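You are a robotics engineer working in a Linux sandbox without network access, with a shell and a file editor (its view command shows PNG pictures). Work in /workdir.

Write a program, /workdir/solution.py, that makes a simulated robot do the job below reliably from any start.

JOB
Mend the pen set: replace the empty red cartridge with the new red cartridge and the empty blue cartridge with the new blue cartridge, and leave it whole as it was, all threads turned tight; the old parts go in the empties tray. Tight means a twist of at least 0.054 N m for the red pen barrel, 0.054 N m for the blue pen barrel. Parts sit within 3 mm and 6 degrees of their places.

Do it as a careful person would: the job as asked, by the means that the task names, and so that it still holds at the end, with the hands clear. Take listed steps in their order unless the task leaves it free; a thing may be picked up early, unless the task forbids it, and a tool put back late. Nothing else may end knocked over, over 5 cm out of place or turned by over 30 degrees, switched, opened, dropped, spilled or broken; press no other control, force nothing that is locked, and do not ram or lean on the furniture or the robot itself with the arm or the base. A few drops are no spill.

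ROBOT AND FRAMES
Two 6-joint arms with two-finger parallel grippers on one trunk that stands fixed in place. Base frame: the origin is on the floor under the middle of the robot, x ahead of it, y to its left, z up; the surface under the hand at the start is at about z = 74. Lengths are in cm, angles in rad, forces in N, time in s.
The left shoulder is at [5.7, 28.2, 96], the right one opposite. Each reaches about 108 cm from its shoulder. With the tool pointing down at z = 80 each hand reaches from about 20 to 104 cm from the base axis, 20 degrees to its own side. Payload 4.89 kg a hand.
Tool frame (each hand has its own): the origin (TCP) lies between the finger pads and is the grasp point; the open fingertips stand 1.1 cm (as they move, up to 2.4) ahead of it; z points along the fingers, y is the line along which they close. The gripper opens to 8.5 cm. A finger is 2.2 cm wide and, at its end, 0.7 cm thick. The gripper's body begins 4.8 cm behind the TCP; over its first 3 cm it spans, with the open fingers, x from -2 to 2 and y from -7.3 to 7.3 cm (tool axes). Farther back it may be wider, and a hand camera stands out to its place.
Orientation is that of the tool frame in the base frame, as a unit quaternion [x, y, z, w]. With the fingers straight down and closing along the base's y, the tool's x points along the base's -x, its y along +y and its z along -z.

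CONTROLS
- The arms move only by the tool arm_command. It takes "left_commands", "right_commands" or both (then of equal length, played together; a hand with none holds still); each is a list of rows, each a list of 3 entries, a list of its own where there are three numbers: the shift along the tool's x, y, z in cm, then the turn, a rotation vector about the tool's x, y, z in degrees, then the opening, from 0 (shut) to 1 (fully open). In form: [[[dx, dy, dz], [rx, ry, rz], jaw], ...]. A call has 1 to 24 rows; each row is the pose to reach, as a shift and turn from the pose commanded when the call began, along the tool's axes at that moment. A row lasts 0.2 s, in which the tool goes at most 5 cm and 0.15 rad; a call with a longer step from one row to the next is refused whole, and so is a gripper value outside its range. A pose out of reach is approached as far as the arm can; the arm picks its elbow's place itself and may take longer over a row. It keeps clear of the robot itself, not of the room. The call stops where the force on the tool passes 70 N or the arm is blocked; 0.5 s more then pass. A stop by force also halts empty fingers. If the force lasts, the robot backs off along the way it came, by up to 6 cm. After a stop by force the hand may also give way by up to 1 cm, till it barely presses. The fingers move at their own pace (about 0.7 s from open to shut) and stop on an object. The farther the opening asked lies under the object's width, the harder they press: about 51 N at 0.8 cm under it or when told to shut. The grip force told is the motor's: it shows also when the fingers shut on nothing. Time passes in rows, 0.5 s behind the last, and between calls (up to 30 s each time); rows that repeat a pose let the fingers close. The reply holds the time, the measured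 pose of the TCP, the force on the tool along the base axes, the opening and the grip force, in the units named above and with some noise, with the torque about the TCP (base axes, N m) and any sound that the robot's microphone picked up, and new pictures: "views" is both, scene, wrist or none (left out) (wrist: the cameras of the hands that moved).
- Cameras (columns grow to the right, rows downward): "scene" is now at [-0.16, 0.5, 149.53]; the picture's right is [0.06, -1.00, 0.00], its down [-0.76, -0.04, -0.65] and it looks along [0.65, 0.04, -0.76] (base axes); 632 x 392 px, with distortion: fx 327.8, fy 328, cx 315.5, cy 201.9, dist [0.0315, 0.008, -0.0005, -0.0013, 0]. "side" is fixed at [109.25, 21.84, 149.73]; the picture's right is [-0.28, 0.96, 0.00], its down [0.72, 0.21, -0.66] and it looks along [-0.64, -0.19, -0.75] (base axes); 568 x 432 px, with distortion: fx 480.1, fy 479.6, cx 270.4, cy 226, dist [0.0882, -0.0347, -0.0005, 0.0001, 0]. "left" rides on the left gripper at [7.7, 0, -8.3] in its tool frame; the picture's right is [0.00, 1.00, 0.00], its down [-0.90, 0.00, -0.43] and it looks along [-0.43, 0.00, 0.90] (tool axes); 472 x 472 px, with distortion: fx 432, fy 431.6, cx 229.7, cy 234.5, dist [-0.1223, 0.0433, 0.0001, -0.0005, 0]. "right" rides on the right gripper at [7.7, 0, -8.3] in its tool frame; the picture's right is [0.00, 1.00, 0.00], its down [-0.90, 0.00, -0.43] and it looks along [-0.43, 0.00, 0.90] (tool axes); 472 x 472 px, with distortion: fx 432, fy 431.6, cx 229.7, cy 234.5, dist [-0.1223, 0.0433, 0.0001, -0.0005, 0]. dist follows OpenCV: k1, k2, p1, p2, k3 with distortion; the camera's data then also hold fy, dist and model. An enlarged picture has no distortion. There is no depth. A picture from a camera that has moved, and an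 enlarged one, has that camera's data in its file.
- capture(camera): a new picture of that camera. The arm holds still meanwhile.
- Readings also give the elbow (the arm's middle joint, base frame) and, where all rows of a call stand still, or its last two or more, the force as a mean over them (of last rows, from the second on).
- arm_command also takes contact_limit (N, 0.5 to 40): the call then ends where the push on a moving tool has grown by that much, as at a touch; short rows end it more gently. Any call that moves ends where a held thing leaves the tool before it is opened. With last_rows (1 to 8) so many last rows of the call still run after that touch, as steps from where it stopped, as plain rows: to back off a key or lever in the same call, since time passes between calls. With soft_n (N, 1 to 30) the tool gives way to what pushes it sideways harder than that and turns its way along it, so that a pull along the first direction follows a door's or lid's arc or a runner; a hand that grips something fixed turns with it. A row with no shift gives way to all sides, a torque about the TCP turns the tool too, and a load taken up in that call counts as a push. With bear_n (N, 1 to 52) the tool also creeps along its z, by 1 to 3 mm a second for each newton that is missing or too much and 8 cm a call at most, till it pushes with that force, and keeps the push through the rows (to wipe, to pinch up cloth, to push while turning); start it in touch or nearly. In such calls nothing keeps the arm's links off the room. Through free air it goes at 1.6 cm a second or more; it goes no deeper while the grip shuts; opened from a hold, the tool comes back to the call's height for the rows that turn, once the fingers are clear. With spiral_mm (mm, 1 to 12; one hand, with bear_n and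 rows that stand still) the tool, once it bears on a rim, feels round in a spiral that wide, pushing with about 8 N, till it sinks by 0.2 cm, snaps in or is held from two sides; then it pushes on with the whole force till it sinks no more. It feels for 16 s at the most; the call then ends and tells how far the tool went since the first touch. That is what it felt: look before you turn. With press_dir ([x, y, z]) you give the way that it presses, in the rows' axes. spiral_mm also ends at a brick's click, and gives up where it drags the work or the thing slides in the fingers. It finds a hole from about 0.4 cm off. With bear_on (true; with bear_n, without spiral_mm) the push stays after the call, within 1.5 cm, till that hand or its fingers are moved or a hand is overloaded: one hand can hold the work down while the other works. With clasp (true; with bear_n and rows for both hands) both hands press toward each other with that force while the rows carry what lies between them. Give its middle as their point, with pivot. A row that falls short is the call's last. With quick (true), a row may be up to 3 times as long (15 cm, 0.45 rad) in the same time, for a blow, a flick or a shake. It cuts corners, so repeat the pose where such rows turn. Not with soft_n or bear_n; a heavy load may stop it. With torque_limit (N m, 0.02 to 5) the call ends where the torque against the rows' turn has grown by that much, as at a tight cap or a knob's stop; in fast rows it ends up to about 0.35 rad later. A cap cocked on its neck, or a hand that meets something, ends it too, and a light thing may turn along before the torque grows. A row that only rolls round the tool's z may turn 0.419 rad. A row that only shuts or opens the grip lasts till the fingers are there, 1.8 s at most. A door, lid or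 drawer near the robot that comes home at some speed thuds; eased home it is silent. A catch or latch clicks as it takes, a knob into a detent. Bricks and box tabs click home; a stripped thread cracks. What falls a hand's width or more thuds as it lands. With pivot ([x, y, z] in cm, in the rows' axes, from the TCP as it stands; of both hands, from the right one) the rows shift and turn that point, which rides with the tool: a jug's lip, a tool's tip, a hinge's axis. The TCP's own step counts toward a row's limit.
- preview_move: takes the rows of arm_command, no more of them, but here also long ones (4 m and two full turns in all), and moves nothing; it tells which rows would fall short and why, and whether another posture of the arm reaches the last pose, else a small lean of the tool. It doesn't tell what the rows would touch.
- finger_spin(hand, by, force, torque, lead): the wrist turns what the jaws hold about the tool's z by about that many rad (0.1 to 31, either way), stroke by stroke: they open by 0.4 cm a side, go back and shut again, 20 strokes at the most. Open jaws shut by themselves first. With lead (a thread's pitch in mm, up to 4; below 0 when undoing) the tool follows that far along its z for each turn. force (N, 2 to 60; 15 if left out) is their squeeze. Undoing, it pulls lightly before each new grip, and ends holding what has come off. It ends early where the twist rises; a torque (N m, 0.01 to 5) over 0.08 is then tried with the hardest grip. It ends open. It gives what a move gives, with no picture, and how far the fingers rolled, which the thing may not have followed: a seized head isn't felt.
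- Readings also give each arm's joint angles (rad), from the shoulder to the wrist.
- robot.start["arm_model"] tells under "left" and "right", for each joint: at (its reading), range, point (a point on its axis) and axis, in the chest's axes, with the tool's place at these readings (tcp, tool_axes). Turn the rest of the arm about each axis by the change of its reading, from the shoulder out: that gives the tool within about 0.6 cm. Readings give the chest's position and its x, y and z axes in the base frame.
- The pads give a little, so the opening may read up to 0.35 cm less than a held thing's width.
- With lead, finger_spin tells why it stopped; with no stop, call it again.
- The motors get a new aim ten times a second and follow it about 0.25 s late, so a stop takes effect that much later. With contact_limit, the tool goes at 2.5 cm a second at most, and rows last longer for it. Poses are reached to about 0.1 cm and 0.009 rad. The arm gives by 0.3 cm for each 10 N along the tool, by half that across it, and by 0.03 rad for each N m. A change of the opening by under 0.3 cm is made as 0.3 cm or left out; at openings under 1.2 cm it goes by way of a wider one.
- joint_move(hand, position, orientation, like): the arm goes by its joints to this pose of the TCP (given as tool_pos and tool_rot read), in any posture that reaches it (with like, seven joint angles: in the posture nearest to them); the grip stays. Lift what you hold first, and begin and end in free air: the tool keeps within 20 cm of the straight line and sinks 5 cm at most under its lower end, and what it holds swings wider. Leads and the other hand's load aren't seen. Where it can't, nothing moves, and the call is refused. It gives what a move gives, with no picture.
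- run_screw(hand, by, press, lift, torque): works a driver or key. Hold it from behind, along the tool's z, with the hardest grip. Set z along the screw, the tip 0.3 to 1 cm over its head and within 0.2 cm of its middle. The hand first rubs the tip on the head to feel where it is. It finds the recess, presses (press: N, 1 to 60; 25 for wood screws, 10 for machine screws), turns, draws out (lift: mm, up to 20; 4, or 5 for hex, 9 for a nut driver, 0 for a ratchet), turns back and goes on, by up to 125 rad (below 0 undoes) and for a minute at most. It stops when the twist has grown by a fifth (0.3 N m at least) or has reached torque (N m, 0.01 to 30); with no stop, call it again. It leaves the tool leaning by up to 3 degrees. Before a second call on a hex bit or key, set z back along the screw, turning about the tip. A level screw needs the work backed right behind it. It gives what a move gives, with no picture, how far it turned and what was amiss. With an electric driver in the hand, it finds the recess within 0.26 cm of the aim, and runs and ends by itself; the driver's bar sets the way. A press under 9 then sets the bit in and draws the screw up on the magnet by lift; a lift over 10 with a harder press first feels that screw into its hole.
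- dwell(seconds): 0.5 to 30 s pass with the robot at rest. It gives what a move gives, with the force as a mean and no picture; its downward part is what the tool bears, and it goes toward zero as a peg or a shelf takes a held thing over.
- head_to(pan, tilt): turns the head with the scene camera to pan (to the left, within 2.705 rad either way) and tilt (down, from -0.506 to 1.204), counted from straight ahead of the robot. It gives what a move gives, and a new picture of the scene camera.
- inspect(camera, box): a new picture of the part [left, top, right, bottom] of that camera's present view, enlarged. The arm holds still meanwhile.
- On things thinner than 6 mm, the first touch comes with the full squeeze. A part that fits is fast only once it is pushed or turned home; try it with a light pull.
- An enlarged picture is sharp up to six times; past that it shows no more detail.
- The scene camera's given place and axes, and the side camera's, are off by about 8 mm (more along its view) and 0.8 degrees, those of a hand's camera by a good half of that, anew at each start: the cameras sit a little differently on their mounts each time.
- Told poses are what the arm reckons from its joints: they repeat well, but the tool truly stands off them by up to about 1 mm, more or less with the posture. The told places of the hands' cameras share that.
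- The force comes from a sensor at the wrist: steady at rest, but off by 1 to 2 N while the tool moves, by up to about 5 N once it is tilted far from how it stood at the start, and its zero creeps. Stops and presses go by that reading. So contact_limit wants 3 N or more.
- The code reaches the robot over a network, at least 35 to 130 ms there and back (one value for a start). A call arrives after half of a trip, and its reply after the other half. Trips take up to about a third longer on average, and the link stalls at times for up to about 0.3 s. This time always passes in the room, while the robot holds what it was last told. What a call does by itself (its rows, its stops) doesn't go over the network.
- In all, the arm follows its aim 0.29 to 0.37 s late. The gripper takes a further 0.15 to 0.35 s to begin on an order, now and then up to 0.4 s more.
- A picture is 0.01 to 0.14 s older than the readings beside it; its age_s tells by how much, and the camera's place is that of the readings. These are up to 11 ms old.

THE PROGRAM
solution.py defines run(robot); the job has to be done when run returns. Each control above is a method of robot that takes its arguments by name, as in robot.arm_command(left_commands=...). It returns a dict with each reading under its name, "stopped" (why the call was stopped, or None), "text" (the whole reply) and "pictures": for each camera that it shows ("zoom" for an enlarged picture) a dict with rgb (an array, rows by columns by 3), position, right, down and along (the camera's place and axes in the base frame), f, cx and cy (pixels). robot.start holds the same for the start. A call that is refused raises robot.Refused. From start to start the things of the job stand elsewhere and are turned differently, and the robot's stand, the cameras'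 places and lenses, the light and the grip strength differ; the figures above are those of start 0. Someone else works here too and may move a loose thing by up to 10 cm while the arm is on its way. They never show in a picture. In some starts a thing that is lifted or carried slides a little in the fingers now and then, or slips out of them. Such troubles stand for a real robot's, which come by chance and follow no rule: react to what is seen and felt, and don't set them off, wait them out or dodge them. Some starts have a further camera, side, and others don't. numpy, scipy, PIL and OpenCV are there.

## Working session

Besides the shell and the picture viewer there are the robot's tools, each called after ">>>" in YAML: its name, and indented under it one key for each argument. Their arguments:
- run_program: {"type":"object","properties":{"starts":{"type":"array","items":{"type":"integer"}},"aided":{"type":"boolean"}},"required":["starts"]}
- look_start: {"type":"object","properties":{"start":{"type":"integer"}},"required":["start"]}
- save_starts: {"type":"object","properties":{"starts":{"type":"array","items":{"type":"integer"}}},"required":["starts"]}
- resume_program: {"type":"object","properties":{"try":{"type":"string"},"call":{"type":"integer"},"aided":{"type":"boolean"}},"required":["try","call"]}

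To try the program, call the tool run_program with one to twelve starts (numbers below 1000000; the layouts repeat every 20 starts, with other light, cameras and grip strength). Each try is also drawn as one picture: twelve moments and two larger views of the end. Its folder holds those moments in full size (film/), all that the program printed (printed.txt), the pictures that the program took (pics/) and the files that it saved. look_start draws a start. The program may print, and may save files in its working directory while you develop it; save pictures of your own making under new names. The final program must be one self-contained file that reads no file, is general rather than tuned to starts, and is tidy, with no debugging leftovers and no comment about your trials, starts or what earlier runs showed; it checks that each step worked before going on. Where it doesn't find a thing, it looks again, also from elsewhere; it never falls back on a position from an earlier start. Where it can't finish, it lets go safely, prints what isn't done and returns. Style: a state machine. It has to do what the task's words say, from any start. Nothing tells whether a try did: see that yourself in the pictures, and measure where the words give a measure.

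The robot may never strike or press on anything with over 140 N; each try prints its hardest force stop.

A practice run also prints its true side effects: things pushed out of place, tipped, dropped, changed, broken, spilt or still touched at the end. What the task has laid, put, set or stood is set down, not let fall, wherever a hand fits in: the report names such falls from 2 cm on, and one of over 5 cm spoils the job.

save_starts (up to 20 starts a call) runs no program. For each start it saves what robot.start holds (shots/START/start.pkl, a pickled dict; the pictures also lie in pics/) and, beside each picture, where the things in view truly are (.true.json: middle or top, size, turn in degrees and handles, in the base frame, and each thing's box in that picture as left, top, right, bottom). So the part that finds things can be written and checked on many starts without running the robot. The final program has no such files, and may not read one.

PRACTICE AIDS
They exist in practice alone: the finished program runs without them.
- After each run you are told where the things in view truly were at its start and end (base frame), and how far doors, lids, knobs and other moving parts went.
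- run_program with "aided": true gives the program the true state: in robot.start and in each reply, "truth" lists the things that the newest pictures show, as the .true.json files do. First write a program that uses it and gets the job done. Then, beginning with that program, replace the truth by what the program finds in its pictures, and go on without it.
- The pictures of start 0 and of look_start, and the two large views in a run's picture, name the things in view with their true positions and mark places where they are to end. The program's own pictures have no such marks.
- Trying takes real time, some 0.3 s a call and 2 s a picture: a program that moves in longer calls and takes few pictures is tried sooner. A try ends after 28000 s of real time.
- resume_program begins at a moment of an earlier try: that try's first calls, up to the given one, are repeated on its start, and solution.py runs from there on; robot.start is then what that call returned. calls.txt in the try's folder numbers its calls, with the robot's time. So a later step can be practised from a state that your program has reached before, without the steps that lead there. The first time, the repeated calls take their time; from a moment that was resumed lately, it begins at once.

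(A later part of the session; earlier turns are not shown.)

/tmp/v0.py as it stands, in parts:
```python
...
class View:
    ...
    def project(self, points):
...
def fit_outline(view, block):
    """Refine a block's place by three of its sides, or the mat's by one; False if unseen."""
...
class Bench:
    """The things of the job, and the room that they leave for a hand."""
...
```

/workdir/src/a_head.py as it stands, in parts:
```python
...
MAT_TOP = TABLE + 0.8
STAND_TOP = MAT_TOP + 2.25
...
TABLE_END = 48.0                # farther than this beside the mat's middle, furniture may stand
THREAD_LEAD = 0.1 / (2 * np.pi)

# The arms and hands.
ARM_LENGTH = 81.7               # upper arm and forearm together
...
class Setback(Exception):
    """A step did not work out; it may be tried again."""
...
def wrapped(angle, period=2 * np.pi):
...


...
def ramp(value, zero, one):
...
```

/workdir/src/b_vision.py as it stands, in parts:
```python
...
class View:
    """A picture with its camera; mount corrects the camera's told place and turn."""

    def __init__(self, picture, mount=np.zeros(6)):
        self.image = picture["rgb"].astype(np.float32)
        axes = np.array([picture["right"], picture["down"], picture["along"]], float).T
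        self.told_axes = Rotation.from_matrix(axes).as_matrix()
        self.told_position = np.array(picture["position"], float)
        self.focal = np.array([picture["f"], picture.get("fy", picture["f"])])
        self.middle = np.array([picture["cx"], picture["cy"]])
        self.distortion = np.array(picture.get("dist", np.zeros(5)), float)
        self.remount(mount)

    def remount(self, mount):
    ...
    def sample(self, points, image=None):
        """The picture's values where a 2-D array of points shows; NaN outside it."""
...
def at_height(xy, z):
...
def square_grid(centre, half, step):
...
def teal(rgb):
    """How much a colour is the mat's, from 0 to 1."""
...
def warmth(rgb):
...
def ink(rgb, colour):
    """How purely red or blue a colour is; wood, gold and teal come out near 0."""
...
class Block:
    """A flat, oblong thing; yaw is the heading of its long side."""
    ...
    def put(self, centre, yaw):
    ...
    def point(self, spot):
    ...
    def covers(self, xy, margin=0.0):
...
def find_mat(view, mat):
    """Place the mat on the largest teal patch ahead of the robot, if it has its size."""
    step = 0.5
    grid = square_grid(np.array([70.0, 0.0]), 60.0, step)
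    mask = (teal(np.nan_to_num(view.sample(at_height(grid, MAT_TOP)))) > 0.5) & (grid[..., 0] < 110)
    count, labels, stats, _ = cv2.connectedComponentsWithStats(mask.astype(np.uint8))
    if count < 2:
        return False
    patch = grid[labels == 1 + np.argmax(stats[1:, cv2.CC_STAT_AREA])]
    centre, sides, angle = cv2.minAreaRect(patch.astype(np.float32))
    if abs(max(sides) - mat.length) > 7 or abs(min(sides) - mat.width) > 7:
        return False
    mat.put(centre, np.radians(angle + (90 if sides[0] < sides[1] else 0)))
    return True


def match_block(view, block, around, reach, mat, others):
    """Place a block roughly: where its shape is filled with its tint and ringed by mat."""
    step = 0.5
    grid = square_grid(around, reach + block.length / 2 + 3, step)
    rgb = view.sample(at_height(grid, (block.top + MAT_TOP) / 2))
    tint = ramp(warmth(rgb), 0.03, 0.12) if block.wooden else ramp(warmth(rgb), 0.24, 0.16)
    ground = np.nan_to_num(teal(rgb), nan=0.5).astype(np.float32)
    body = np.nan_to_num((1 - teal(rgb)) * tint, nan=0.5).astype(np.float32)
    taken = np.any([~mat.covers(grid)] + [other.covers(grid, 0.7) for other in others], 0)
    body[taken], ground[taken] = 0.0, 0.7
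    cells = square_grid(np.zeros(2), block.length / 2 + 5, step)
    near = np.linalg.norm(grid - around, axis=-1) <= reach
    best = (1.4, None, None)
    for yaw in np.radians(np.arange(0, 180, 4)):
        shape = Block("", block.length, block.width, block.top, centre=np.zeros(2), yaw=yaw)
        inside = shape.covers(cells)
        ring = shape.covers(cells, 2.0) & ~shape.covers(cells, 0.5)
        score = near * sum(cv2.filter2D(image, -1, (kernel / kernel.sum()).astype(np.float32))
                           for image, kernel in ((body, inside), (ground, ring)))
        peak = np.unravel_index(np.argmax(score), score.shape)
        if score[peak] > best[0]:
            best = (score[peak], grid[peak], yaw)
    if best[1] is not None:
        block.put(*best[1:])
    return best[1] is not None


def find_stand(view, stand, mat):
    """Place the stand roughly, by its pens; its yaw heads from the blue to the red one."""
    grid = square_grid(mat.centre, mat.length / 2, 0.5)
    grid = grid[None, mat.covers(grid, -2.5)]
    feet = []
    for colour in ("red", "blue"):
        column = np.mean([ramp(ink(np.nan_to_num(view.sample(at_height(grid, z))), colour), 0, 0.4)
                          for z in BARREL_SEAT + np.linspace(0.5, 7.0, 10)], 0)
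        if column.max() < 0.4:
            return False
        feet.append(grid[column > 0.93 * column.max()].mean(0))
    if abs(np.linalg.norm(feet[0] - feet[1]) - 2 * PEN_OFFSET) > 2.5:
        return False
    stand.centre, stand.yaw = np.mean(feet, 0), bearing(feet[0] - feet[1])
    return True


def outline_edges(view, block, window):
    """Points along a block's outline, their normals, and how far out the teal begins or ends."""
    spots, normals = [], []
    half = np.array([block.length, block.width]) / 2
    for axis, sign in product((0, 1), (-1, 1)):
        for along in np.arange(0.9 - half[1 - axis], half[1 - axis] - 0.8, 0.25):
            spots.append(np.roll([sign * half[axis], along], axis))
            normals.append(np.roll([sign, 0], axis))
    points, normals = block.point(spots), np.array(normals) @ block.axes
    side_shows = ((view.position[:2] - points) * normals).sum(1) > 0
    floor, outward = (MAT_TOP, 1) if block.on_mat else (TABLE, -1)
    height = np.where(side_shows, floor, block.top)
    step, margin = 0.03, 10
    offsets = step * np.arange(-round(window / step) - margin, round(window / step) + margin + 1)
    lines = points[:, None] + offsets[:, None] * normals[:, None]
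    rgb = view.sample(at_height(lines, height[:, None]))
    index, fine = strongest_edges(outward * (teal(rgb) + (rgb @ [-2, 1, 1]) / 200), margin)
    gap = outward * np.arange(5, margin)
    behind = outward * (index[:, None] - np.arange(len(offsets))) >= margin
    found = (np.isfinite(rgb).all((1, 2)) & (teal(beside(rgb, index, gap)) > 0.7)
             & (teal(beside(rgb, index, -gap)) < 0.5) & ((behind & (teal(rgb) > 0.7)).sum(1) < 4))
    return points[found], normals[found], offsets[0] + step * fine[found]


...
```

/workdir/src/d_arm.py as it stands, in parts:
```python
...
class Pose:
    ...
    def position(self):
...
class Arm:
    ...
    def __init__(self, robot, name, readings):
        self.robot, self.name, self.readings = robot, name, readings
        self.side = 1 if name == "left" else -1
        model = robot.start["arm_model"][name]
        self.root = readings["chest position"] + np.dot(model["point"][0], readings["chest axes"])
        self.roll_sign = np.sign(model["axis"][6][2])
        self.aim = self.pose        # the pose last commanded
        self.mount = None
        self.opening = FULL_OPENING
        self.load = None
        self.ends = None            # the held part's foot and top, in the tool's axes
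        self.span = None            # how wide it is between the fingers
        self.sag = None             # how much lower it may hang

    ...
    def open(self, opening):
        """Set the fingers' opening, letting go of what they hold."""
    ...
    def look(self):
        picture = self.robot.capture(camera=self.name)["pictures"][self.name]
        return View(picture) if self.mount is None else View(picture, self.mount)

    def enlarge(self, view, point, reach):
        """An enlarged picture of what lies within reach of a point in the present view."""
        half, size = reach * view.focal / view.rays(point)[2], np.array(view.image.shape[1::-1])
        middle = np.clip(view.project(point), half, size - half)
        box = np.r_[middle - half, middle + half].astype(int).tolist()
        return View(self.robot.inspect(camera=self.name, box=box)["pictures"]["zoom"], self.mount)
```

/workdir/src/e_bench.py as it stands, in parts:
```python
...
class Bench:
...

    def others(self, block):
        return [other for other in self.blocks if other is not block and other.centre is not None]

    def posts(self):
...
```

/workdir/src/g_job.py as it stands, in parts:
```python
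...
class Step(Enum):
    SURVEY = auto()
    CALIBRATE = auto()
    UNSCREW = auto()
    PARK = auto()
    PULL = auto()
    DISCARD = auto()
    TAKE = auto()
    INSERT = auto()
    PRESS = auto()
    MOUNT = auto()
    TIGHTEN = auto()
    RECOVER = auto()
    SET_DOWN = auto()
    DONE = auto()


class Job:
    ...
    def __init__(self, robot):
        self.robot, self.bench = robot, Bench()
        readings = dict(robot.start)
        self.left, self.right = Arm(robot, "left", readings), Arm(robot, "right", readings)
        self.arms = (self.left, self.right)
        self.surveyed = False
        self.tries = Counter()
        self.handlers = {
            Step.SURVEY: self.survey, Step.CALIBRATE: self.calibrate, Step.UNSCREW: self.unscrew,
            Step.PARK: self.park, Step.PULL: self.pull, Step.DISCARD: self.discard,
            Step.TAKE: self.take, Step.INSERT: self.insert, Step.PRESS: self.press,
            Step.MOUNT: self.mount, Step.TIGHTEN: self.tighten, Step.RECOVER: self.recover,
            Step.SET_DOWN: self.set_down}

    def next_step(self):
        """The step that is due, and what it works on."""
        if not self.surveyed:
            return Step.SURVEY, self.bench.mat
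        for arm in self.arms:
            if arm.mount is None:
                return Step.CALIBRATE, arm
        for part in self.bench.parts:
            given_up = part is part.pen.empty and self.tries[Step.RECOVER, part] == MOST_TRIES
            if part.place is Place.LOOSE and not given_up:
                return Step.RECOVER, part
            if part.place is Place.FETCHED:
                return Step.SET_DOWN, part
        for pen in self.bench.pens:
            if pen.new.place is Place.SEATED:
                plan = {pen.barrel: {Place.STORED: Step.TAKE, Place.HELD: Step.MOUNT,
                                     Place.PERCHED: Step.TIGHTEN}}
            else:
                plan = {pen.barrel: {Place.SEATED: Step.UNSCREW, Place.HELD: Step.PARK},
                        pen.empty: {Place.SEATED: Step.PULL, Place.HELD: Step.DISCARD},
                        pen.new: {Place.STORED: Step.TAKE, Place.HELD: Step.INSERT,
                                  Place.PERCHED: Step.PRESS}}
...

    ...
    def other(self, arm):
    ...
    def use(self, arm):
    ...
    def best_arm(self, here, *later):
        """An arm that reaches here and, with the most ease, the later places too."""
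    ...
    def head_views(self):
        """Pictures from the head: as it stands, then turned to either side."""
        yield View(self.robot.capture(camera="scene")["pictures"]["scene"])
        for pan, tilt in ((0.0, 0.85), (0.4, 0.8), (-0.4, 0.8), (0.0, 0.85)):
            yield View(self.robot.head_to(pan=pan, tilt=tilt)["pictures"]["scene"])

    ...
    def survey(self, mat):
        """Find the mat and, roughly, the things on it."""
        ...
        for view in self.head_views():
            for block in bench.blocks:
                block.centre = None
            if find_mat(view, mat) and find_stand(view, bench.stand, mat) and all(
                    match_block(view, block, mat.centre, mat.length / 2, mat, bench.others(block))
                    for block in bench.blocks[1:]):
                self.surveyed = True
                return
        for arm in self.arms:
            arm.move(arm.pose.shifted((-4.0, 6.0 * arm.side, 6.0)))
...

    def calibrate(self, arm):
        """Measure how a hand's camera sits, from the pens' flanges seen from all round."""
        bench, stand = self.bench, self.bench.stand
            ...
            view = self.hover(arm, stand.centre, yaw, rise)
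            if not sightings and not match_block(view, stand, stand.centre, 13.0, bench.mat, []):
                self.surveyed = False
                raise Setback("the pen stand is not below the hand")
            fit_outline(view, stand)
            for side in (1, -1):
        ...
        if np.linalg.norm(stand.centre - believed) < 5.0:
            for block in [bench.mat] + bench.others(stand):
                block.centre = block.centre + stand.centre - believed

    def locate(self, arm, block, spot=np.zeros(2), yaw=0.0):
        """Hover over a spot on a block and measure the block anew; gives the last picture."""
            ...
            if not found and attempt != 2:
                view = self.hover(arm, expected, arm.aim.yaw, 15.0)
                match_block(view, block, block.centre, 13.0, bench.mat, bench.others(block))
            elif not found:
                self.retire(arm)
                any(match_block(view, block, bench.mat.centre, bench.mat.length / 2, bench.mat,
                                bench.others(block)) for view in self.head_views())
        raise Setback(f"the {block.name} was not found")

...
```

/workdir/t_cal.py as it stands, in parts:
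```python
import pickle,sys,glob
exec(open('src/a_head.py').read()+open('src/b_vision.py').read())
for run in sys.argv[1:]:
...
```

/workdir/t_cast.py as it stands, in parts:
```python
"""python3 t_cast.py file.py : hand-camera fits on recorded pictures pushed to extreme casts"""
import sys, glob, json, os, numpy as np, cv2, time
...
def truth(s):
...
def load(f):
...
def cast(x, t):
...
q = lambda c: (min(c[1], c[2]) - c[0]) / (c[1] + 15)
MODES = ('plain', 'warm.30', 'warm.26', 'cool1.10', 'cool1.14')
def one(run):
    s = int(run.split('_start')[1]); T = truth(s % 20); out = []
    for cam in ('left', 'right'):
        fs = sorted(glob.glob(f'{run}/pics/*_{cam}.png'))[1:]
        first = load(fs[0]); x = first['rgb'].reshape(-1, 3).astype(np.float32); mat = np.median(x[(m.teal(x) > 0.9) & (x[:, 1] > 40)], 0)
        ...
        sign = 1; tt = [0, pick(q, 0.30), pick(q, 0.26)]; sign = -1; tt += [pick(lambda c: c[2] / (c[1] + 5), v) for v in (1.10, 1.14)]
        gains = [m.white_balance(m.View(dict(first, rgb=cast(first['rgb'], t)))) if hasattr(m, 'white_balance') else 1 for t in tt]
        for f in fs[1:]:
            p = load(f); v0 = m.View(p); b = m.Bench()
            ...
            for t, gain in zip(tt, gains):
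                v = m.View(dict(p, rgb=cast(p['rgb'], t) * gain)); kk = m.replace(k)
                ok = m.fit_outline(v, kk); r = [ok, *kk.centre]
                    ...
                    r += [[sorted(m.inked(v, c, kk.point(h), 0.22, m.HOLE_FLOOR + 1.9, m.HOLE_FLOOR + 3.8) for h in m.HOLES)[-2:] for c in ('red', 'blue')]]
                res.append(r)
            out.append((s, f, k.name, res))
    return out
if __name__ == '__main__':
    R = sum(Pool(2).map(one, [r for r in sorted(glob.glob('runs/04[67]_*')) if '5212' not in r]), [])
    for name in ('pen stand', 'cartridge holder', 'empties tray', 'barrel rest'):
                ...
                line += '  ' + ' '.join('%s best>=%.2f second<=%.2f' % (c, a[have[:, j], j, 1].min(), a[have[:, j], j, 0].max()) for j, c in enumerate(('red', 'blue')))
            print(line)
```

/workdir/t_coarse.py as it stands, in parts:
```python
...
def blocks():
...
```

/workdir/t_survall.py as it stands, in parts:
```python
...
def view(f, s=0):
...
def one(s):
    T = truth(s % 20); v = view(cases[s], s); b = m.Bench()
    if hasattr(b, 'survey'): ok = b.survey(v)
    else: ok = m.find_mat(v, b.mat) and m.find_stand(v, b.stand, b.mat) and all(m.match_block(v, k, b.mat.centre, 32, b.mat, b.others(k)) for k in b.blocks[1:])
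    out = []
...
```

```bash
cd /workdir && python3 - <<'EOF'
import re
def sub(path, old, new, count=1):
    s = open(path).read(); assert s.count(old) >= 1, (path, old); assert count != 1 or s.count(old) == 1, (path, old, s.count(old))
    open(path, 'w').write(s.replace(old, new))
V, A, B, J, H = 'src/b_vision.py', 'src/d_arm.py', 'src/e_bench.py', 'src/g_job.py', 'src/a_head.py'
sub(H, "THREAD_LEAD = 0.1 / (2 * np.pi)\n", "THREAD_LEAD = 0.1 / (2 * np.pi)\nMARBLE = (1.05, 1.0, 0.915)     # the stand's red, green and blue, in a picture without a cast\n")
sub(V, '''    """A picture with its camera; mount corrects the camera's told place and turn."""

    def __init__(self, picture, mount=np.zeros(6)):
        self.image = picture["rgb"].astype(np.float32)
''', '''    """A picture with its camera; gains correct its colours, mount its told place and turn."""

    def __init__(self, picture, gains=1.0, mount=None):
        self.image = (picture["rgb"] * gains).astype(np.float32)
''')
sub(V, "        self.remount(mount)\n", "        self.remount(np.zeros(6) if mount is None else mount)\n")
sub(V, "    mask = (teal(np.nan_to_num(view.sample(at_height(grid, MAT_TOP)))) > 0.5) & (grid[..., 0] < 110)\n",
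       "    mask = (teal(np.nan_to_num(view.sample(at_height(grid, MAT_TOP)))) > 0.2) & (grid[..., 0] < 110)\n")
s = open(V).read()
a, b = s.index('def match_block'), s.index('def find_stand')
s = s[:a] + '''def match_block(view, block, around, reach, mat, others):
    """Place a block roughly: where its shape, sides included, has its tint and is ringed by mat."""
    step, middle = 0.5, (block.top + MAT_TOP) / 2
    grid = square_grid(around, reach + block.length / 2 + 3, step)
    rgb = view.sample(at_height(grid, middle))
    tint = ramp(warmth(rgb), 0.03, 0.12) if block.wooden else ramp(warmth(rgb), 0.24, 0.16)
    ground = np.nan_to_num(teal(rgb), nan=0.5).astype(np.float32)
    body = np.nan_to_num((1 - teal(rgb)) * (0.4 + 0.6 * tint), nan=0.5).astype(np.float32)
    taken = np.any([~mat.covers(grid)] + [other.covers(grid, 0.7) for other in others], 0)
    body[taken], ground[taken] = 0.0, 0.7
    cells = square_grid(np.zeros(2), block.length / 2 + 5, step)
    near = np.linalg.norm(grid - around, axis=-1) <= reach
    sides = min(block.top - middle, 0.85) * (around - view.position[:2]) / (view.position[2] - middle)
    best = (1.4, None, None)
    for yaw in np.radians(np.arange(0, 180, 4)):
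        shape = Block("", block.length, block.width, block.top, centre=np.zeros(2), yaw=yaw)
        inside, rim, beyond = (shape.covers(cells - sides, gap) | shape.covers(cells + sides, gap)
                               for gap in (0.0, 0.5, 2.0))
        score = near * sum(cv2.filter2D(image, -1, (kernel / kernel.sum()).astype(np.float32))
                           for image, kernel in ((body, inside), (ground, beyond & ~rim)))
        peak = np.unravel_index(np.argmax(score), score.shape)
        if score[peak] > best[0]:
            best = (score[peak], grid[peak], yaw)
    if best[1] is not None:
        block.put(*best[1:])
    return best[1] is not None


''' + s[b:]
s = s.replace('''def outline_edges(view''', '''def white_balance(view, stand):
    """Take the colour cast out of a picture, by the stand's marble; gives the gains used."""
    spots = square_grid(np.zeros(2), 3.5, 0.25) * (2, 1)
    colour = np.nanmedian(view.sample(at_height(stand.point(spots), STAND_TOP)), (0, 1)) + 1
    gains = np.clip(np.nan_to_num(MARBLE * (colour[1] / colour), nan=1.0), 0.8, 1.25)
    view.image *= gains
    return gains


def outline_edges(view''')
open(V, 'w').write(s)
sub(B, '''    def others(self, block):
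        return [other for other in self.blocks if other is not block and other.centre is not None]
''', '''    def seek(self, view, block, around, reach):
        """Place a block roughly, but not on a larger one, whose shape would hold its own."""
        larger = self.blocks[:self.blocks.index(block)]
        return match_block(view, block, around, reach, self.mat, larger)

    def seek_all_over(self, view, block):
        return self.seek(view, block, self.mat.centre, self.mat.length / 2)
''')
sub(A, "        self.mount = None\n", "        self.gains, self.mount = 1.0, None\n")
sub(A, '''        picture = self.robot.capture(camera=self.name)["pictures"][self.name]
        return View(picture) if self.mount is None else View(picture, self.mount)
''', '''        picture = self.robot.capture(camera=self.name)["pictures"][self.name]
        return View(picture, self.gains, self.mount)
''')
sub(A, '''        return View(self.robot.inspect(camera=self.name, box=box)["pictures"]["zoom"], self.mount)
''', '''        picture = self.robot.inspect(camera=self.name, box=box)["pictures"]["zoom"]
        return View(picture, self.gains, self.mount)
''')
sub(J, "    CALIBRATE = auto()\n", "    CALIBRATE = auto()\n    CONFIRM = auto()\n")
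sub(J, '''        self.surveyed = False
        self.tries = Counter()
        self.handlers = {
            Step.SURVEY: self.survey, Step.CALIBRATE: self.calibrate, Step.UNSCREW: self.unscrew,
            Step.PARK: self.park, Step.PULL: self.pull, Step.DISCARD: self.discard,
            Step.TAKE: self.take, Step.INSERT: self.insert, Step.PRESS: self.press,
            Step.MOUNT: self.mount, Step.TIGHTEN: self.tighten, Step.RECOVER: self.recover,
            Step.SET_DOWN: self.set_down}
''', '''        self.head_gains = 1.0
        self.surveyed = False
        self.unconfirmed = list(self.bench.blocks[1:])
        self.tries = Counter()
        self.handlers = {
            Step.SURVEY: self.survey, Step.CALIBRATE: self.calibrate, Step.CONFIRM: self.confirm,
            Step.UNSCREW: self.unscrew, Step.PARK: self.park, Step.PULL: self.pull,
            Step.DISCARD: self.discard, Step.TAKE: self.take, Step.INSERT: self.insert,
            Step.PRESS: self.press, Step.MOUNT: self.mount, Step.TIGHTEN: self.tighten,
            Step.RECOVER: self.recover, Step.SET_DOWN: self.set_down}
''')
sub(J, '''                return Step.CALIBRATE, arm
''', '''                return Step.CALIBRATE, arm
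        if self.unconfirmed:
            return Step.CONFIRM, self.unconfirmed[0]
''')
sub(J, '''        yield View(self.robot.capture(camera="scene")["pictures"]["scene"])
''', '''        yield View(self.robot.capture(camera="scene")["pictures"]["scene"], self.head_gains)
''')
sub(J, '''["pictures"]["scene"])

    def hover''', '''["pictures"]["scene"], self.head_gains)

    def hover''')
sub(J, '''            for block in bench.blocks:
                block.centre = None
            if find_mat(view, mat) and find_stand(view, bench.stand, mat) and all(
                    match_block(view, block, mat.centre, mat.length / 2, mat, bench.others(block))
                    for block in bench.blocks[1:]):
                self.surveyed = True
                return
''', '''            if find_mat(view, mat) and find_stand(view, bench.stand, mat):
                self.head_gains = self.head_gains * white_balance(view, bench.stand)
                if all(bench.seek_all_over(view, block) for block in bench.blocks[1:]):
                    self.surveyed = True
                    return
''')
sub(J, '''        """Measure how a hand's camera sits, from the pens' flanges seen from all round."""''',
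       '''        """Measure a hand camera's cast, and how it sits by the pens' flanges from all round."""''')
sub(J, '''            if not sightings and not match_block(view, stand, stand.centre, 13.0, bench.mat, []):
                self.surveyed = False
                raise Setback("the pen stand is not below the hand")
''', '''            if not sightings:
                if not bench.seek(view, stand, stand.centre, 13.0):
                    self.surveyed = False
                    raise Setback("the pen stand is not below the hand")
                arm.gains = arm.gains * white_balance(view, stand)
''')
sub(J, '''            for block in [bench.mat] + bench.others(stand):
                block.centre = block.centre + stand.centre - believed
''', '''            for block in (bench.mat, *bench.blocks[1:]):
                block.centre = block.centre + stand.centre - believed

    def confirm(self, block):
        """See from close by that a block stands where it showed to the head."""
        self.locate(self.use(self.best_arm(block.centre)), block)
        self.unconfirmed.remove(block)
''')
sub(J, '''                view = self.hover(arm, expected, arm.aim.yaw, 15.0)
                match_block(view, block, block.centre, 13.0, bench.mat, bench.others(block))
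''', '''                bench.seek(self.hover(arm, expected, arm.aim.yaw, 15.0), block, block.centre, 13.0)
''')
sub(J, '''                any(match_block(view, block, bench.mat.centre, bench.mat.length / 2, bench.mat,
                                bench.others(block)) for view in self.head_views())
''', '''                any(bench.seek_all_over(view, block) for view in self.head_views())
''')
EOF
cat build.sh; cat src/[a-z]_*.py > cand.py; python3 -m py_compile cand.py; awk 'length>100{print FNR": "length}' cand.py; grep -n "others(" cand.py
python3 - <<'EOF'
s = open('/workdir/t_survall.py').read()
s = s.replace("    if hasattr(b, 'survey'): ok = b.survey(v)\n", "    if hasattr(b, 'seek'): ok = m.find_mat(v, b.mat) and m.find_stand(v, b.stand, b.mat) and m.white_balance(v, b.stand) is not None and all(b.seek_all_over(v, k) for k in b.blocks[1:])\n")
open('/workdir/t_survall.py', 'w').write(s)
s = open('/workdir/cand.py').read()
s = s.replace("    best = (1.4, None, None)\n", "    best = (1.4, None, None); allb = []\n").replace("score.shape)\n        if score[peak] > best[0]", "score.shape); allb.append((yaw, score))\n        if score[peak] > best[0]")
s = s.replace("        block.put(*best[1:])\n", """        block.put(*best[1:])
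        far = np.linalg.norm(grid - best[1], axis=-1) > 3
        import os
        block.score = best[0] if os.environ.get('ABS') else best[0] - max((sc if abs(wrapped(y - best[2], np.pi)) > 0.6 else sc * far).max() for y, sc in allb)
""")
open('/tmp/new.py', 'w').write(s)
EOF
export OMP_NUM_THREADS=1; python3 t_survall.py /tmp/new.py; ABS=1 python3 t_survall.py /tmp/new.py; for k in 1 2 3; do echo stress $k; python3 t_survall.py /tmp/new.py $k | tail -12; done
```

```text
#!/bin/bash
# ./build.sh            -> final solution.py
# ./build.sh dev [hook] -> with logging harness (and a hook file)
cd /workdir
cat src/[a-z]_*.py > solution.py
if [ "$1" = dev ]; then echo "CFG = {}" >> solution.py; [ -n "$2" ] && cat "$2" >> solution.py; cat dev.py >> solution.py; fi
python3 -m py_compile solution.py && wc -l solution.py
270: 102
209 cases 209 good 52 s
stand off [0. 0. 0.] yaw [1.3 4.2 8.4] score [0. 0. 0.]
holder off [0.66 1.23 1.59] yaw [2. 3. 5.] score [0.21 0.26 0.31]
tray off [0.69 1.3  1.71] yaw [2.  6.6 8. ] score [0.11 0.15 0.22]
rest off [0.78 1.33 1.65] yaw [1. 4. 5.] score [0.14 0.32 0.37]
209 cases 209 good 52 s
stand off [0. 0. 0.] yaw [1.3 4.2 8.4] score [0. 0. 0.]
holder off [0.66 1.23 1.59] yaw [2. 3. 5.] score [1.8  1.91 1.96]
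tray off [0.69 1.3  1.71] yaw [2.  6.6 8. ] score [1.75 1.8  1.87]
rest off [0.78 1.33 1.65] yaw [1. 4. 5.] score [1.59 1.75 1.85]
stress 1
209 cases 209 good 54 s
stand off [0. 0. 0.] yaw [1.6 4.6 9.1] score [0. 0. 0.]
holder off [0.65 1.25 1.58] yaw [2.  3.6 5. ] score [0.16 0.26 0.31]
tray off [0.71 1.23 1.71] yaw [2. 7. 8.] score [0.11 0.13 0.21]
rest off [0.76 1.37 1.81] yaw [1. 4. 5.] score [0.15 0.31 0.37]
stress 2
209 cases 209 good 54 s
stand off [0. 0. 0.] yaw [1.6 4.6 8. ] score [0. 0. 0.]
holder off [0.66 1.29 1.64] yaw [2. 3. 5.] score [0.17 0.26 0.31]
tray off [0.69 1.26 1.63] yaw [2. 7. 9.] score [0.11 0.13 0.21]
rest off [0.76 1.31 1.81] yaw [1. 4. 5.] score [0.16 0.31 0.37]
stress 3
209 cases 209 good 54 s
stand off [0. 0. 0.] yaw [1.5 4.5 6.2] score [0. 0. 0.]
holder off [0.66 1.31 1.56] yaw [2. 3. 5.] score [0.17 0.26 0.31]
tray off [0.69 1.29 1.58] yaw [2. 6. 8.] score [0.1  0.13 0.21]
rest off [0.73 1.28 1.76] yaw [1. 4. 6.] score [0.15 0.31 0.37]
```

```bash
cd /workdir && python3 - <<'EOF'
def sub(path, old, new):
    s = open(path).read(); assert s.count(old) == 1, (path, old, s.count(old))
    open(path, 'w').write(s.replace(old, new))
V = 'src/b_vision.py'
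sub(V, '''        self.image = (picture["rgb"] * gains).astype(np.float32)
''', '''        self.image = picture["rgb"]
''')
sub(V, '''        self.remount(np.zeros(6) if mount is None else mount)

''', '''        self.rebalance(gains)
        self.remount(np.zeros(6) if mount is None else mount)

    def rebalance(self, gains):
        self.image = np.minimum(self.image * gains, 255).astype(np.float32)

''')
sub(V, "    view.image *= gains\n", "    view.rebalance(gains)\n")
sub(V, '''    sides = min(block.top - middle, 0.85) * (around - view.position[:2]) / (view.position[2] - middle)
''', '''    slant = (around - view.position[:2]) / (view.position[2] - middle)
    sides = slant * min(block.top - middle, 0.85)
''')
s = open('t_cast.py').read()
s = s.replace("""        gains = [m.white_balance(m.View(dict(first, rgb=cast(first['rgb'], t)))) if hasattr(m, 'white_balance') else 1 for t in tt]
""", """        gains = []
        for t in tt:
            b = m.Bench(); v = m.View(dict(first, rgb=cast(first['rgb'], t)))
            for k in (b.mat, b.stand): n = k.name.replace('mat', 'teal work mat'); k.put(T[n]['centre'][:2], np.radians(T[n]['yaw']))
            c = b.stand.centre; b.stand.centre = c + (2, -2)
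            ok = b.seek(v, b.stand, b.stand.centre, 13.0)
            if not ok or np.linalg.norm(b.stand.centre - c) > 2: print('stand seek', s, cam, round(t, 2), ok, (b.stand.centre - c).round(1))
            gains.append(m.white_balance(v, b.stand))
        tt, gains = [0] + tt, [1.0] + gains
""").replace("MODES = ('plain', ", "MODES = ('raw', 'plain', ").replace("m.View(dict(p, rgb=cast(p['rgb'], t) * gain))", "m.View(dict(p, rgb=cast(p['rgb'], t)), gain)")
s = s.replace("""                res.append(r)
""", """                elif k is b.tray:
                    grid = m.square_grid(kk.centre, 5, 0.1); rgb = v.sample(m.at_height(grid[None, kk.covers(grid, -m.TRAY_WALL)], m.TRAY_RIM))
                    r += [[np.ptp(np.percentile(m.ink(np.nan_to_num(rgb), c), (90, 99.9))) for c in ('red', 'blue')]]
                res.append(r)
""").replace("""            print(line)
""", """            if name == 'empties tray':
                a = np.array([r[i][3] for r in rs]); have = np.array([r[0][3] for r in rs]) > 0.14
                line += '  ' + ' '.join('%s band>=%s none<=%s' % (c, np.sort(a[have[:, j], j])[:3].round(2), np.sort(a[~have[:, j], j])[-3:].round(2)) for j, c in enumerate(('red', 'blue')))
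            print(line)
""")
open('t_cast2.py', 'w').write(s)
EOF
cat src/[a-z]_*.py > cand.py; awk 'length>100{print FNR": "length}' cand.py; OMP_NUM_THREADS=1 python3 t_cast2.py cand.py
```

```text
stand seek 5205 left 1.35 False [ 2. -2.]
stand seek 5205 left -2.2 False [ 2. -2.]
stand seek 5205 left -2.64 False [ 2. -2.]
stand seek 5205 right -2.19 False [ 2. -2.]
stand seek 5205 right -2.63 False [ 2. -2.]
stand seek 5209 left -2.09 False [ 2. -2.]
stand seek 5209 left -2.53 False [ 2. -2.]
stand seek 5209 right -2.13 False [ 2. -2.]
stand seek 5210 left 1.81 False [ 2. -2.]
stand seek 5211 left -2.24 False [ 2. -2.]
stand seek 5211 left -2.68 False [ 2. -2.]
stand seek 5211 right -1.81 False [ 2. -2.]
stand seek 5216 left -2.39 False [ 2. -2.]
stand seek 5216 left -2.84 False [ 2. -2.]
stand seek 5216 right -2.16 False [ 2. -2.]
stand seek 5216 right -2.61 False [ 2. -2.]
pen stand 419
  raw       outline ok 419  shift [0. 0. 0.]  flanges 838 shift [0. 0. 0.]
  plain     outline ok 419  shift [0.002 0.008 0.037]  flanges 838 shift [0.005 0.016 0.073]
  warm.30   outline ok 419  shift [0.002 0.013 0.175]  flanges 838 shift [0.006 0.027 0.139]
  warm.26   outline ok 419  shift [0.003 0.014 0.174]  flanges 837 shift [0.007 0.029 0.141]
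  cool1.10  outline ok 419  shift [0.007 0.028 0.148]  flanges 838 shift [0.01  0.032 0.107]
  cool1.14  outline ok 419  shift [0.014 0.06  0.19 ]  flanges 838 shift [0.013 0.039 0.113]
cartridge holder 50
  raw       outline ok  50  shift [0. 0. 0.]  red best>=0.30 second<=0.22 blue best>=0.32 second<=0.16
  plain     outline ok  50  shift [0.001 0.007 0.01 ]  red best>=0.29 second<=0.20 blue best>=0.33 second<=0.14
  warm.30   outline ok  50  shift [0.002 0.007 0.008]  red best>=0.28 second<=0.19 blue best>=0.27 second<=0.09
  warm.26   outline ok  50  shift [0.003 0.007 0.009]  red best>=0.28 second<=0.19 blue best>=0.25 second<=0.08
  cool1.10  outline ok  50  shift [0.002 0.015 0.02 ]  red best>=0.28 second<=0.19 blue best>=0.32 second<=0.14
  cool1.14  outline ok  50  shift [0.004 0.018 0.023]  red best>=0.22 second<=0.13 blue best>=0.34 second<=0.14
empties tray 87
  raw       outline ok  87  shift [0. 0. 0.]  red band>=[0.28 0.3  0.31] none<=[0.05 0.05 0.06] blue band>=[0.19 0.24 0.24] none<=[0.05 0.07 0.07]
  plain     outline ok  87  shift [0.002 0.011 0.027]  red band>=[0.32 0.32 0.33] none<=[0.06 0.06 0.06] blue band>=[0.21 0.22 0.22] none<=[0.05 0.05 0.07]
  warm.30   outline ok  87  shift [0.002 0.015 0.049]  red band>=[0.27 0.3  0.31] none<=[0.06 0.06 0.06] blue band>=[0.19 0.19 0.19] none<=[0.05 0.05 0.07]
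  warm.26   outline ok  87  shift [0.003 0.016 0.049]  red band>=[0.25 0.29 0.3 ] none<=[0.05 0.06 0.06] blue band>=[0.17 0.18 0.19] none<=[0.05 0.05 0.06]
  cool1.10  outline ok  87  shift [0.005 0.044 0.187]  red band>=[0.32 0.32 0.34] none<=[0.06 0.06 0.06] blue band>=[0.21 0.22 0.23] none<=[0.05 0.05 0.07]
  cool1.14  outline ok  74  shift [0.009 0.215 0.251]  red band>=[0.32 0.33 0.36] none<=[0.08 0.08 0.1 ] blue band>=[0.22 0.23 0.25] none<=[0.05 0.06 0.07]
barrel rest 78
  raw       outline ok  78  shift [0. 0. 0.]
  plain     outline ok  78  shift [0.001 0.125 0.262]
  warm.30   outline ok  78  shift [0.001 0.127 0.265]
  warm.26   outline ok  78  shift [0.001 0.146 0.266]
  cool1.10  outline ok  78  shift [0.004 0.13  0.262]
  cool1.14  outline ok  78  shift [0.006 0.146 0.225]
```

```bash
cd /workdir && cat > t_rest.py <<'EOF'
import sys
sys.argv = ['x', sys.argv[1]]
exec(open('t_cast2.py').read().split("def one(run)")[0])
from PIL import ImageDraw
out = []
for run in sorted(glob.glob('runs/04[67]_*')):
    s = int(run.split('_start')[1]); T = truth(s % 20)
    if s == 5212: continue
    for cam in ('left', 'right'):
        fs = sorted(glob.glob(f'{run}/pics/*_{cam}.png'))[1:]
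        b = m.Bench(); v = m.View(load(fs[0]))
        for k in (b.mat,) + b.blocks: n = k.name.replace('mat', 'teal work mat'); k.put(T[n]['centre'][:2], np.radians(T[n]['yaw']))
        st = m.replace(b.stand); m.match_block(v, st, st.centre, 13.0, b.mat, []); gain = m.white_balance(v, st)
        for f in fs[1:]:
            p = load(f); v0 = m.View(p)
            if v0.position[2] > 104: continue
            k = min(b.blocks, key=lambda k: np.linalg.norm(v0.project(np.r_[k.centre, k.top]) - (232, 190)))
            if k is not b.rest: continue
            k0, k1 = m.replace(k), m.replace(k); v1 = m.View(p, gain)
            m.fit_outline(v0, k0); m.fit_outline(v1, k1)
            out.append((np.linalg.norm(k0.centre - k1.centre), f, v0, v1, k0, k1, k, gain))
out.sort(key=lambda r: -r[0]); tiles = []
for d, f, v0, v1, k0, k1, k, gain in out[:6]:
    print(round(d, 2), f, gain.round(2), (k0.centre - k.centre).round(2), (k1.centre - k.centre).round(2), round(v0.position[2]))
    im = Image.fromarray(v1.image.astype(np.uint8)); dr = ImageDraw.Draw(im)
    for v, kk, col in ((v0, k0, (255, 0, 0)), (v1, k1, (255, 255, 0))):
        c = kk.point(np.array([(1, 1), (1, -1), (-1, -1), (-1, 1), (1, 1)]) * (5.5, 2.5))
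        dr.line([tuple(x) for x in v.project(m.at_height(c, kk.top))], fill=col)
    pts, nor, off = m.outline_edges(v1, k1, 0.4)
    for x in v1.project(m.at_height(pts + nor * off[:, None], np.where(((v1.position[:2] - pts) * nor).sum(1) > 0, m.MAT_TOP, k1.top))): dr.ellipse([x[0] - 1, x[1] - 1, x[0] + 1, x[1] + 1], fill=(255, 0, 255))
    tiles.append(np.array(im))
Image.fromarray(np.vstack([np.hstack(tiles[:3]), np.hstack(tiles[3:])])).save('/tmp/rest.png')
print(np.round([r[0] for r in out[:14]], 2))
EOF
python3 t_rest.py cand.py
```

```text
0.26 runs/046_start5203/pics/245_left.png [1.09 1.   0.94] [0.49 0.6 ] [0.49 0.34] 93
0.23 runs/047_start5218/pics/243_left.png [1.08 1.   0.94] [-0.09 -0.14] [-0.09  0.08] 93
0.17 runs/046_start5206/pics/241_left.png [0.99 1.   0.95] [-0.13 -0.08] [-0.14 -0.25] 93
0.13 runs/046_start5203/pics/334_left.png [1.09 1.   0.94] [0.43 0.52] [0.44 0.65] 101
0.12 runs/046_start5203/pics/163_left.png [1.09 1.   0.94] [0.39 0.63] [0.4  0.51] 101
0.02 runs/047_start5218/pics/329_left.png [1.08 1.   0.94] [-0.1   0.02] [-0.1   0.04] 101
[0.26 0.23 0.17 0.13 0.12 0.02 0.01 0.01 0.01 0.01 0.   0.   0.   0.  ]
```

View /tmp/rest.png

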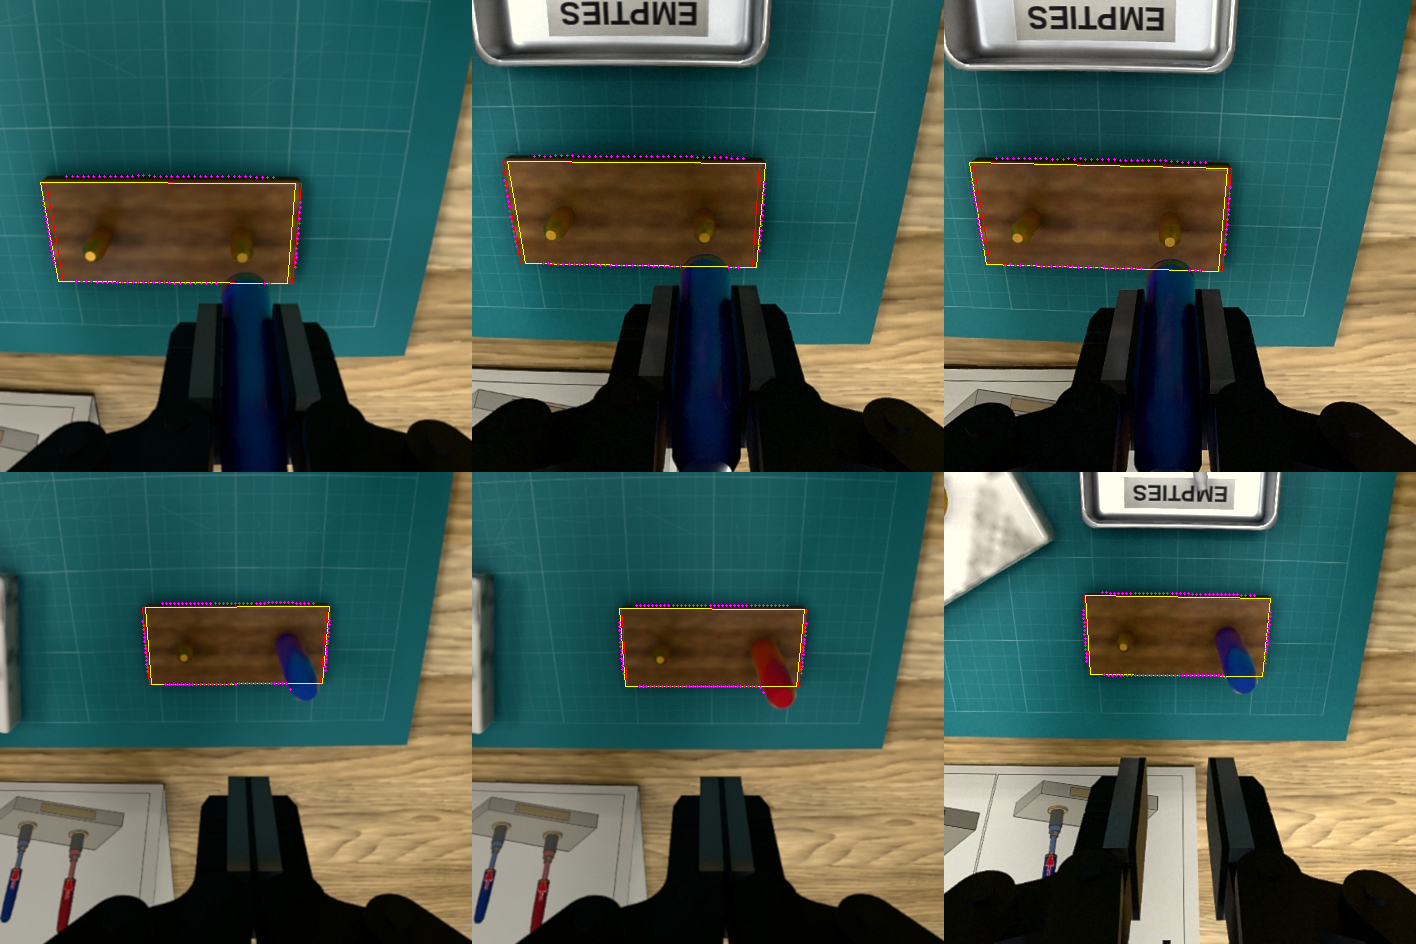

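```bash
cd /workdir && ./build.sh && cp solution.py final_048.py && python3 - <<'EOF'
import pickle, numpy as np, json, cv2
from PIL import Image
rows = [r for r in pickle.load(open('/tmp/col.pkl', 'rb')) if r[0] >= 6000]
R = []
for s, cam, d in rows:
    r, g, b = d['teal work mat']; p = json.load(open(f'shots/{s}/pics/000_{cam}.json'))
    x = np.array(Image.open(f'shots/{s}/pics/000_{cam}.png').convert('L')).astype(np.float32)
    hp = np.abs(x - cv2.GaussianBlur(x, (0, 0), 1.0)); gr = np.hypot(cv2.Sobel(x, -1, 1, 0), cv2.Sobel(x, -1, 0, 1)); g2 = cv2.GaussianBlur(x, (0, 0), 2.5); gr2 = np.hypot(cv2.Sobel(g2, -1, 1, 0), cv2.Sobel(g2, -1, 0, 1))
    R.append(dict(s=s, cam=cam, q=(min(g, b) - r) / (g + 15), bg=b / (g + 5), G=g, f=p['f'], noise=np.percentile(hp, 25), sharp=np.percentile(gr, 99.5) / np.percentile(gr2, 99.5)))
for hand in (True, False):
    for k in ('q', 'bg', 'G', 'f', 'noise', 'sharp'):
        L = sorted([r for r in R if (r['cam'] != 'scene') == hand], key=lambda r: r[k])
        print('hand' if hand else 'head', k, [(r['s'], r['cam'][0], round(float(r[k]), 2)) for r in L[:3] + L[-3:]])
EOF
diff final_047.py solution.py | grep -c '^[<>]'
```

```text
1728 solution.py
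hand q [(6044, 'r', 0.38), (6081, 'l', 0.39), (6037, 'r', 0.4), (6050, 'l', 0.61), (6060, 'l', 0.62), (6068, 'l', 0.64)]
hand bg [(6062, 'l', 0.88), (6079, 'l', 0.88), (6083, 'r', 0.89), (6005, 'l', 1.08), (6033, 'r', 1.08), (6063, 'l', 1.09)]
hand G [(6057, 'l', 70.97), (6068, 'l', 72.16), (6096, 'l', 72.17), (6073, 'r', 135.97), (6042, 'r', 139.09), (6097, 'r', 140.13)]
hand f [(6000, 'l', 432.0), (6000, 'r', 432.0), (6001, 'l', 432.0), (6098, 'r', 432.0), (6099, 'l', 432.0), (6099, 'r', 432.0)]
hand noise [(6039, 'r', 0.29), (6005, 'r', 0.29), (6043, 'l', 0.29), (6023, 'r', 0.95), (6008, 'r', 0.97), (6088, 'r', 1.09)]
hand sharp [(6043, 'l', 1.96), (6060, 'r', 1.97), (6039, 'r', 1.98), (6021, 'r', 3.42), (6066, 'r', 3.44), (6055, 'r', 3.61)]
head q [(6044, 's', 0.37), (6074, 's', 0.4), (6081, 's', 0.42), (6047, 's', 0.58), (6068, 's', 0.58), (6060, 's', 0.58)]
head bg [(6036, 's', 0.87), (6083, 's', 0.9), (6044, 's', 0.9), (6063, 's', 1.06), (6067, 's', 1.07), (6047, 's', 1.09)]
head G [(6041, 's', 82.0), (6014, 's', 83.1), (6068, 's', 83.58), (6089, 's', 129.59), (6085, 's', 129.8), (6042, 's', 132.91)]
head f [(6028, 's', 236.2), (6078, 's', 236.5), (6093, 's', 237.6), (6070, 's', 326.5), (6006, 's', 328.2), (6057, 's', 330.8)]
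head noise [(6088, 's', 0.36), (6010, 's', 0.37), (6093, 's', 0.37), (6032, 's', 0.95), (6099, 's', 0.97), (6012, 's', 0.98)]
head sharp [(6005, 's', 2.68), (6072, 's', 2.71), (6086, 's', 2.76), (6032, 's', 3.69), (6063, 's', 3.72), (6062, 's', 3.73)]
110
```

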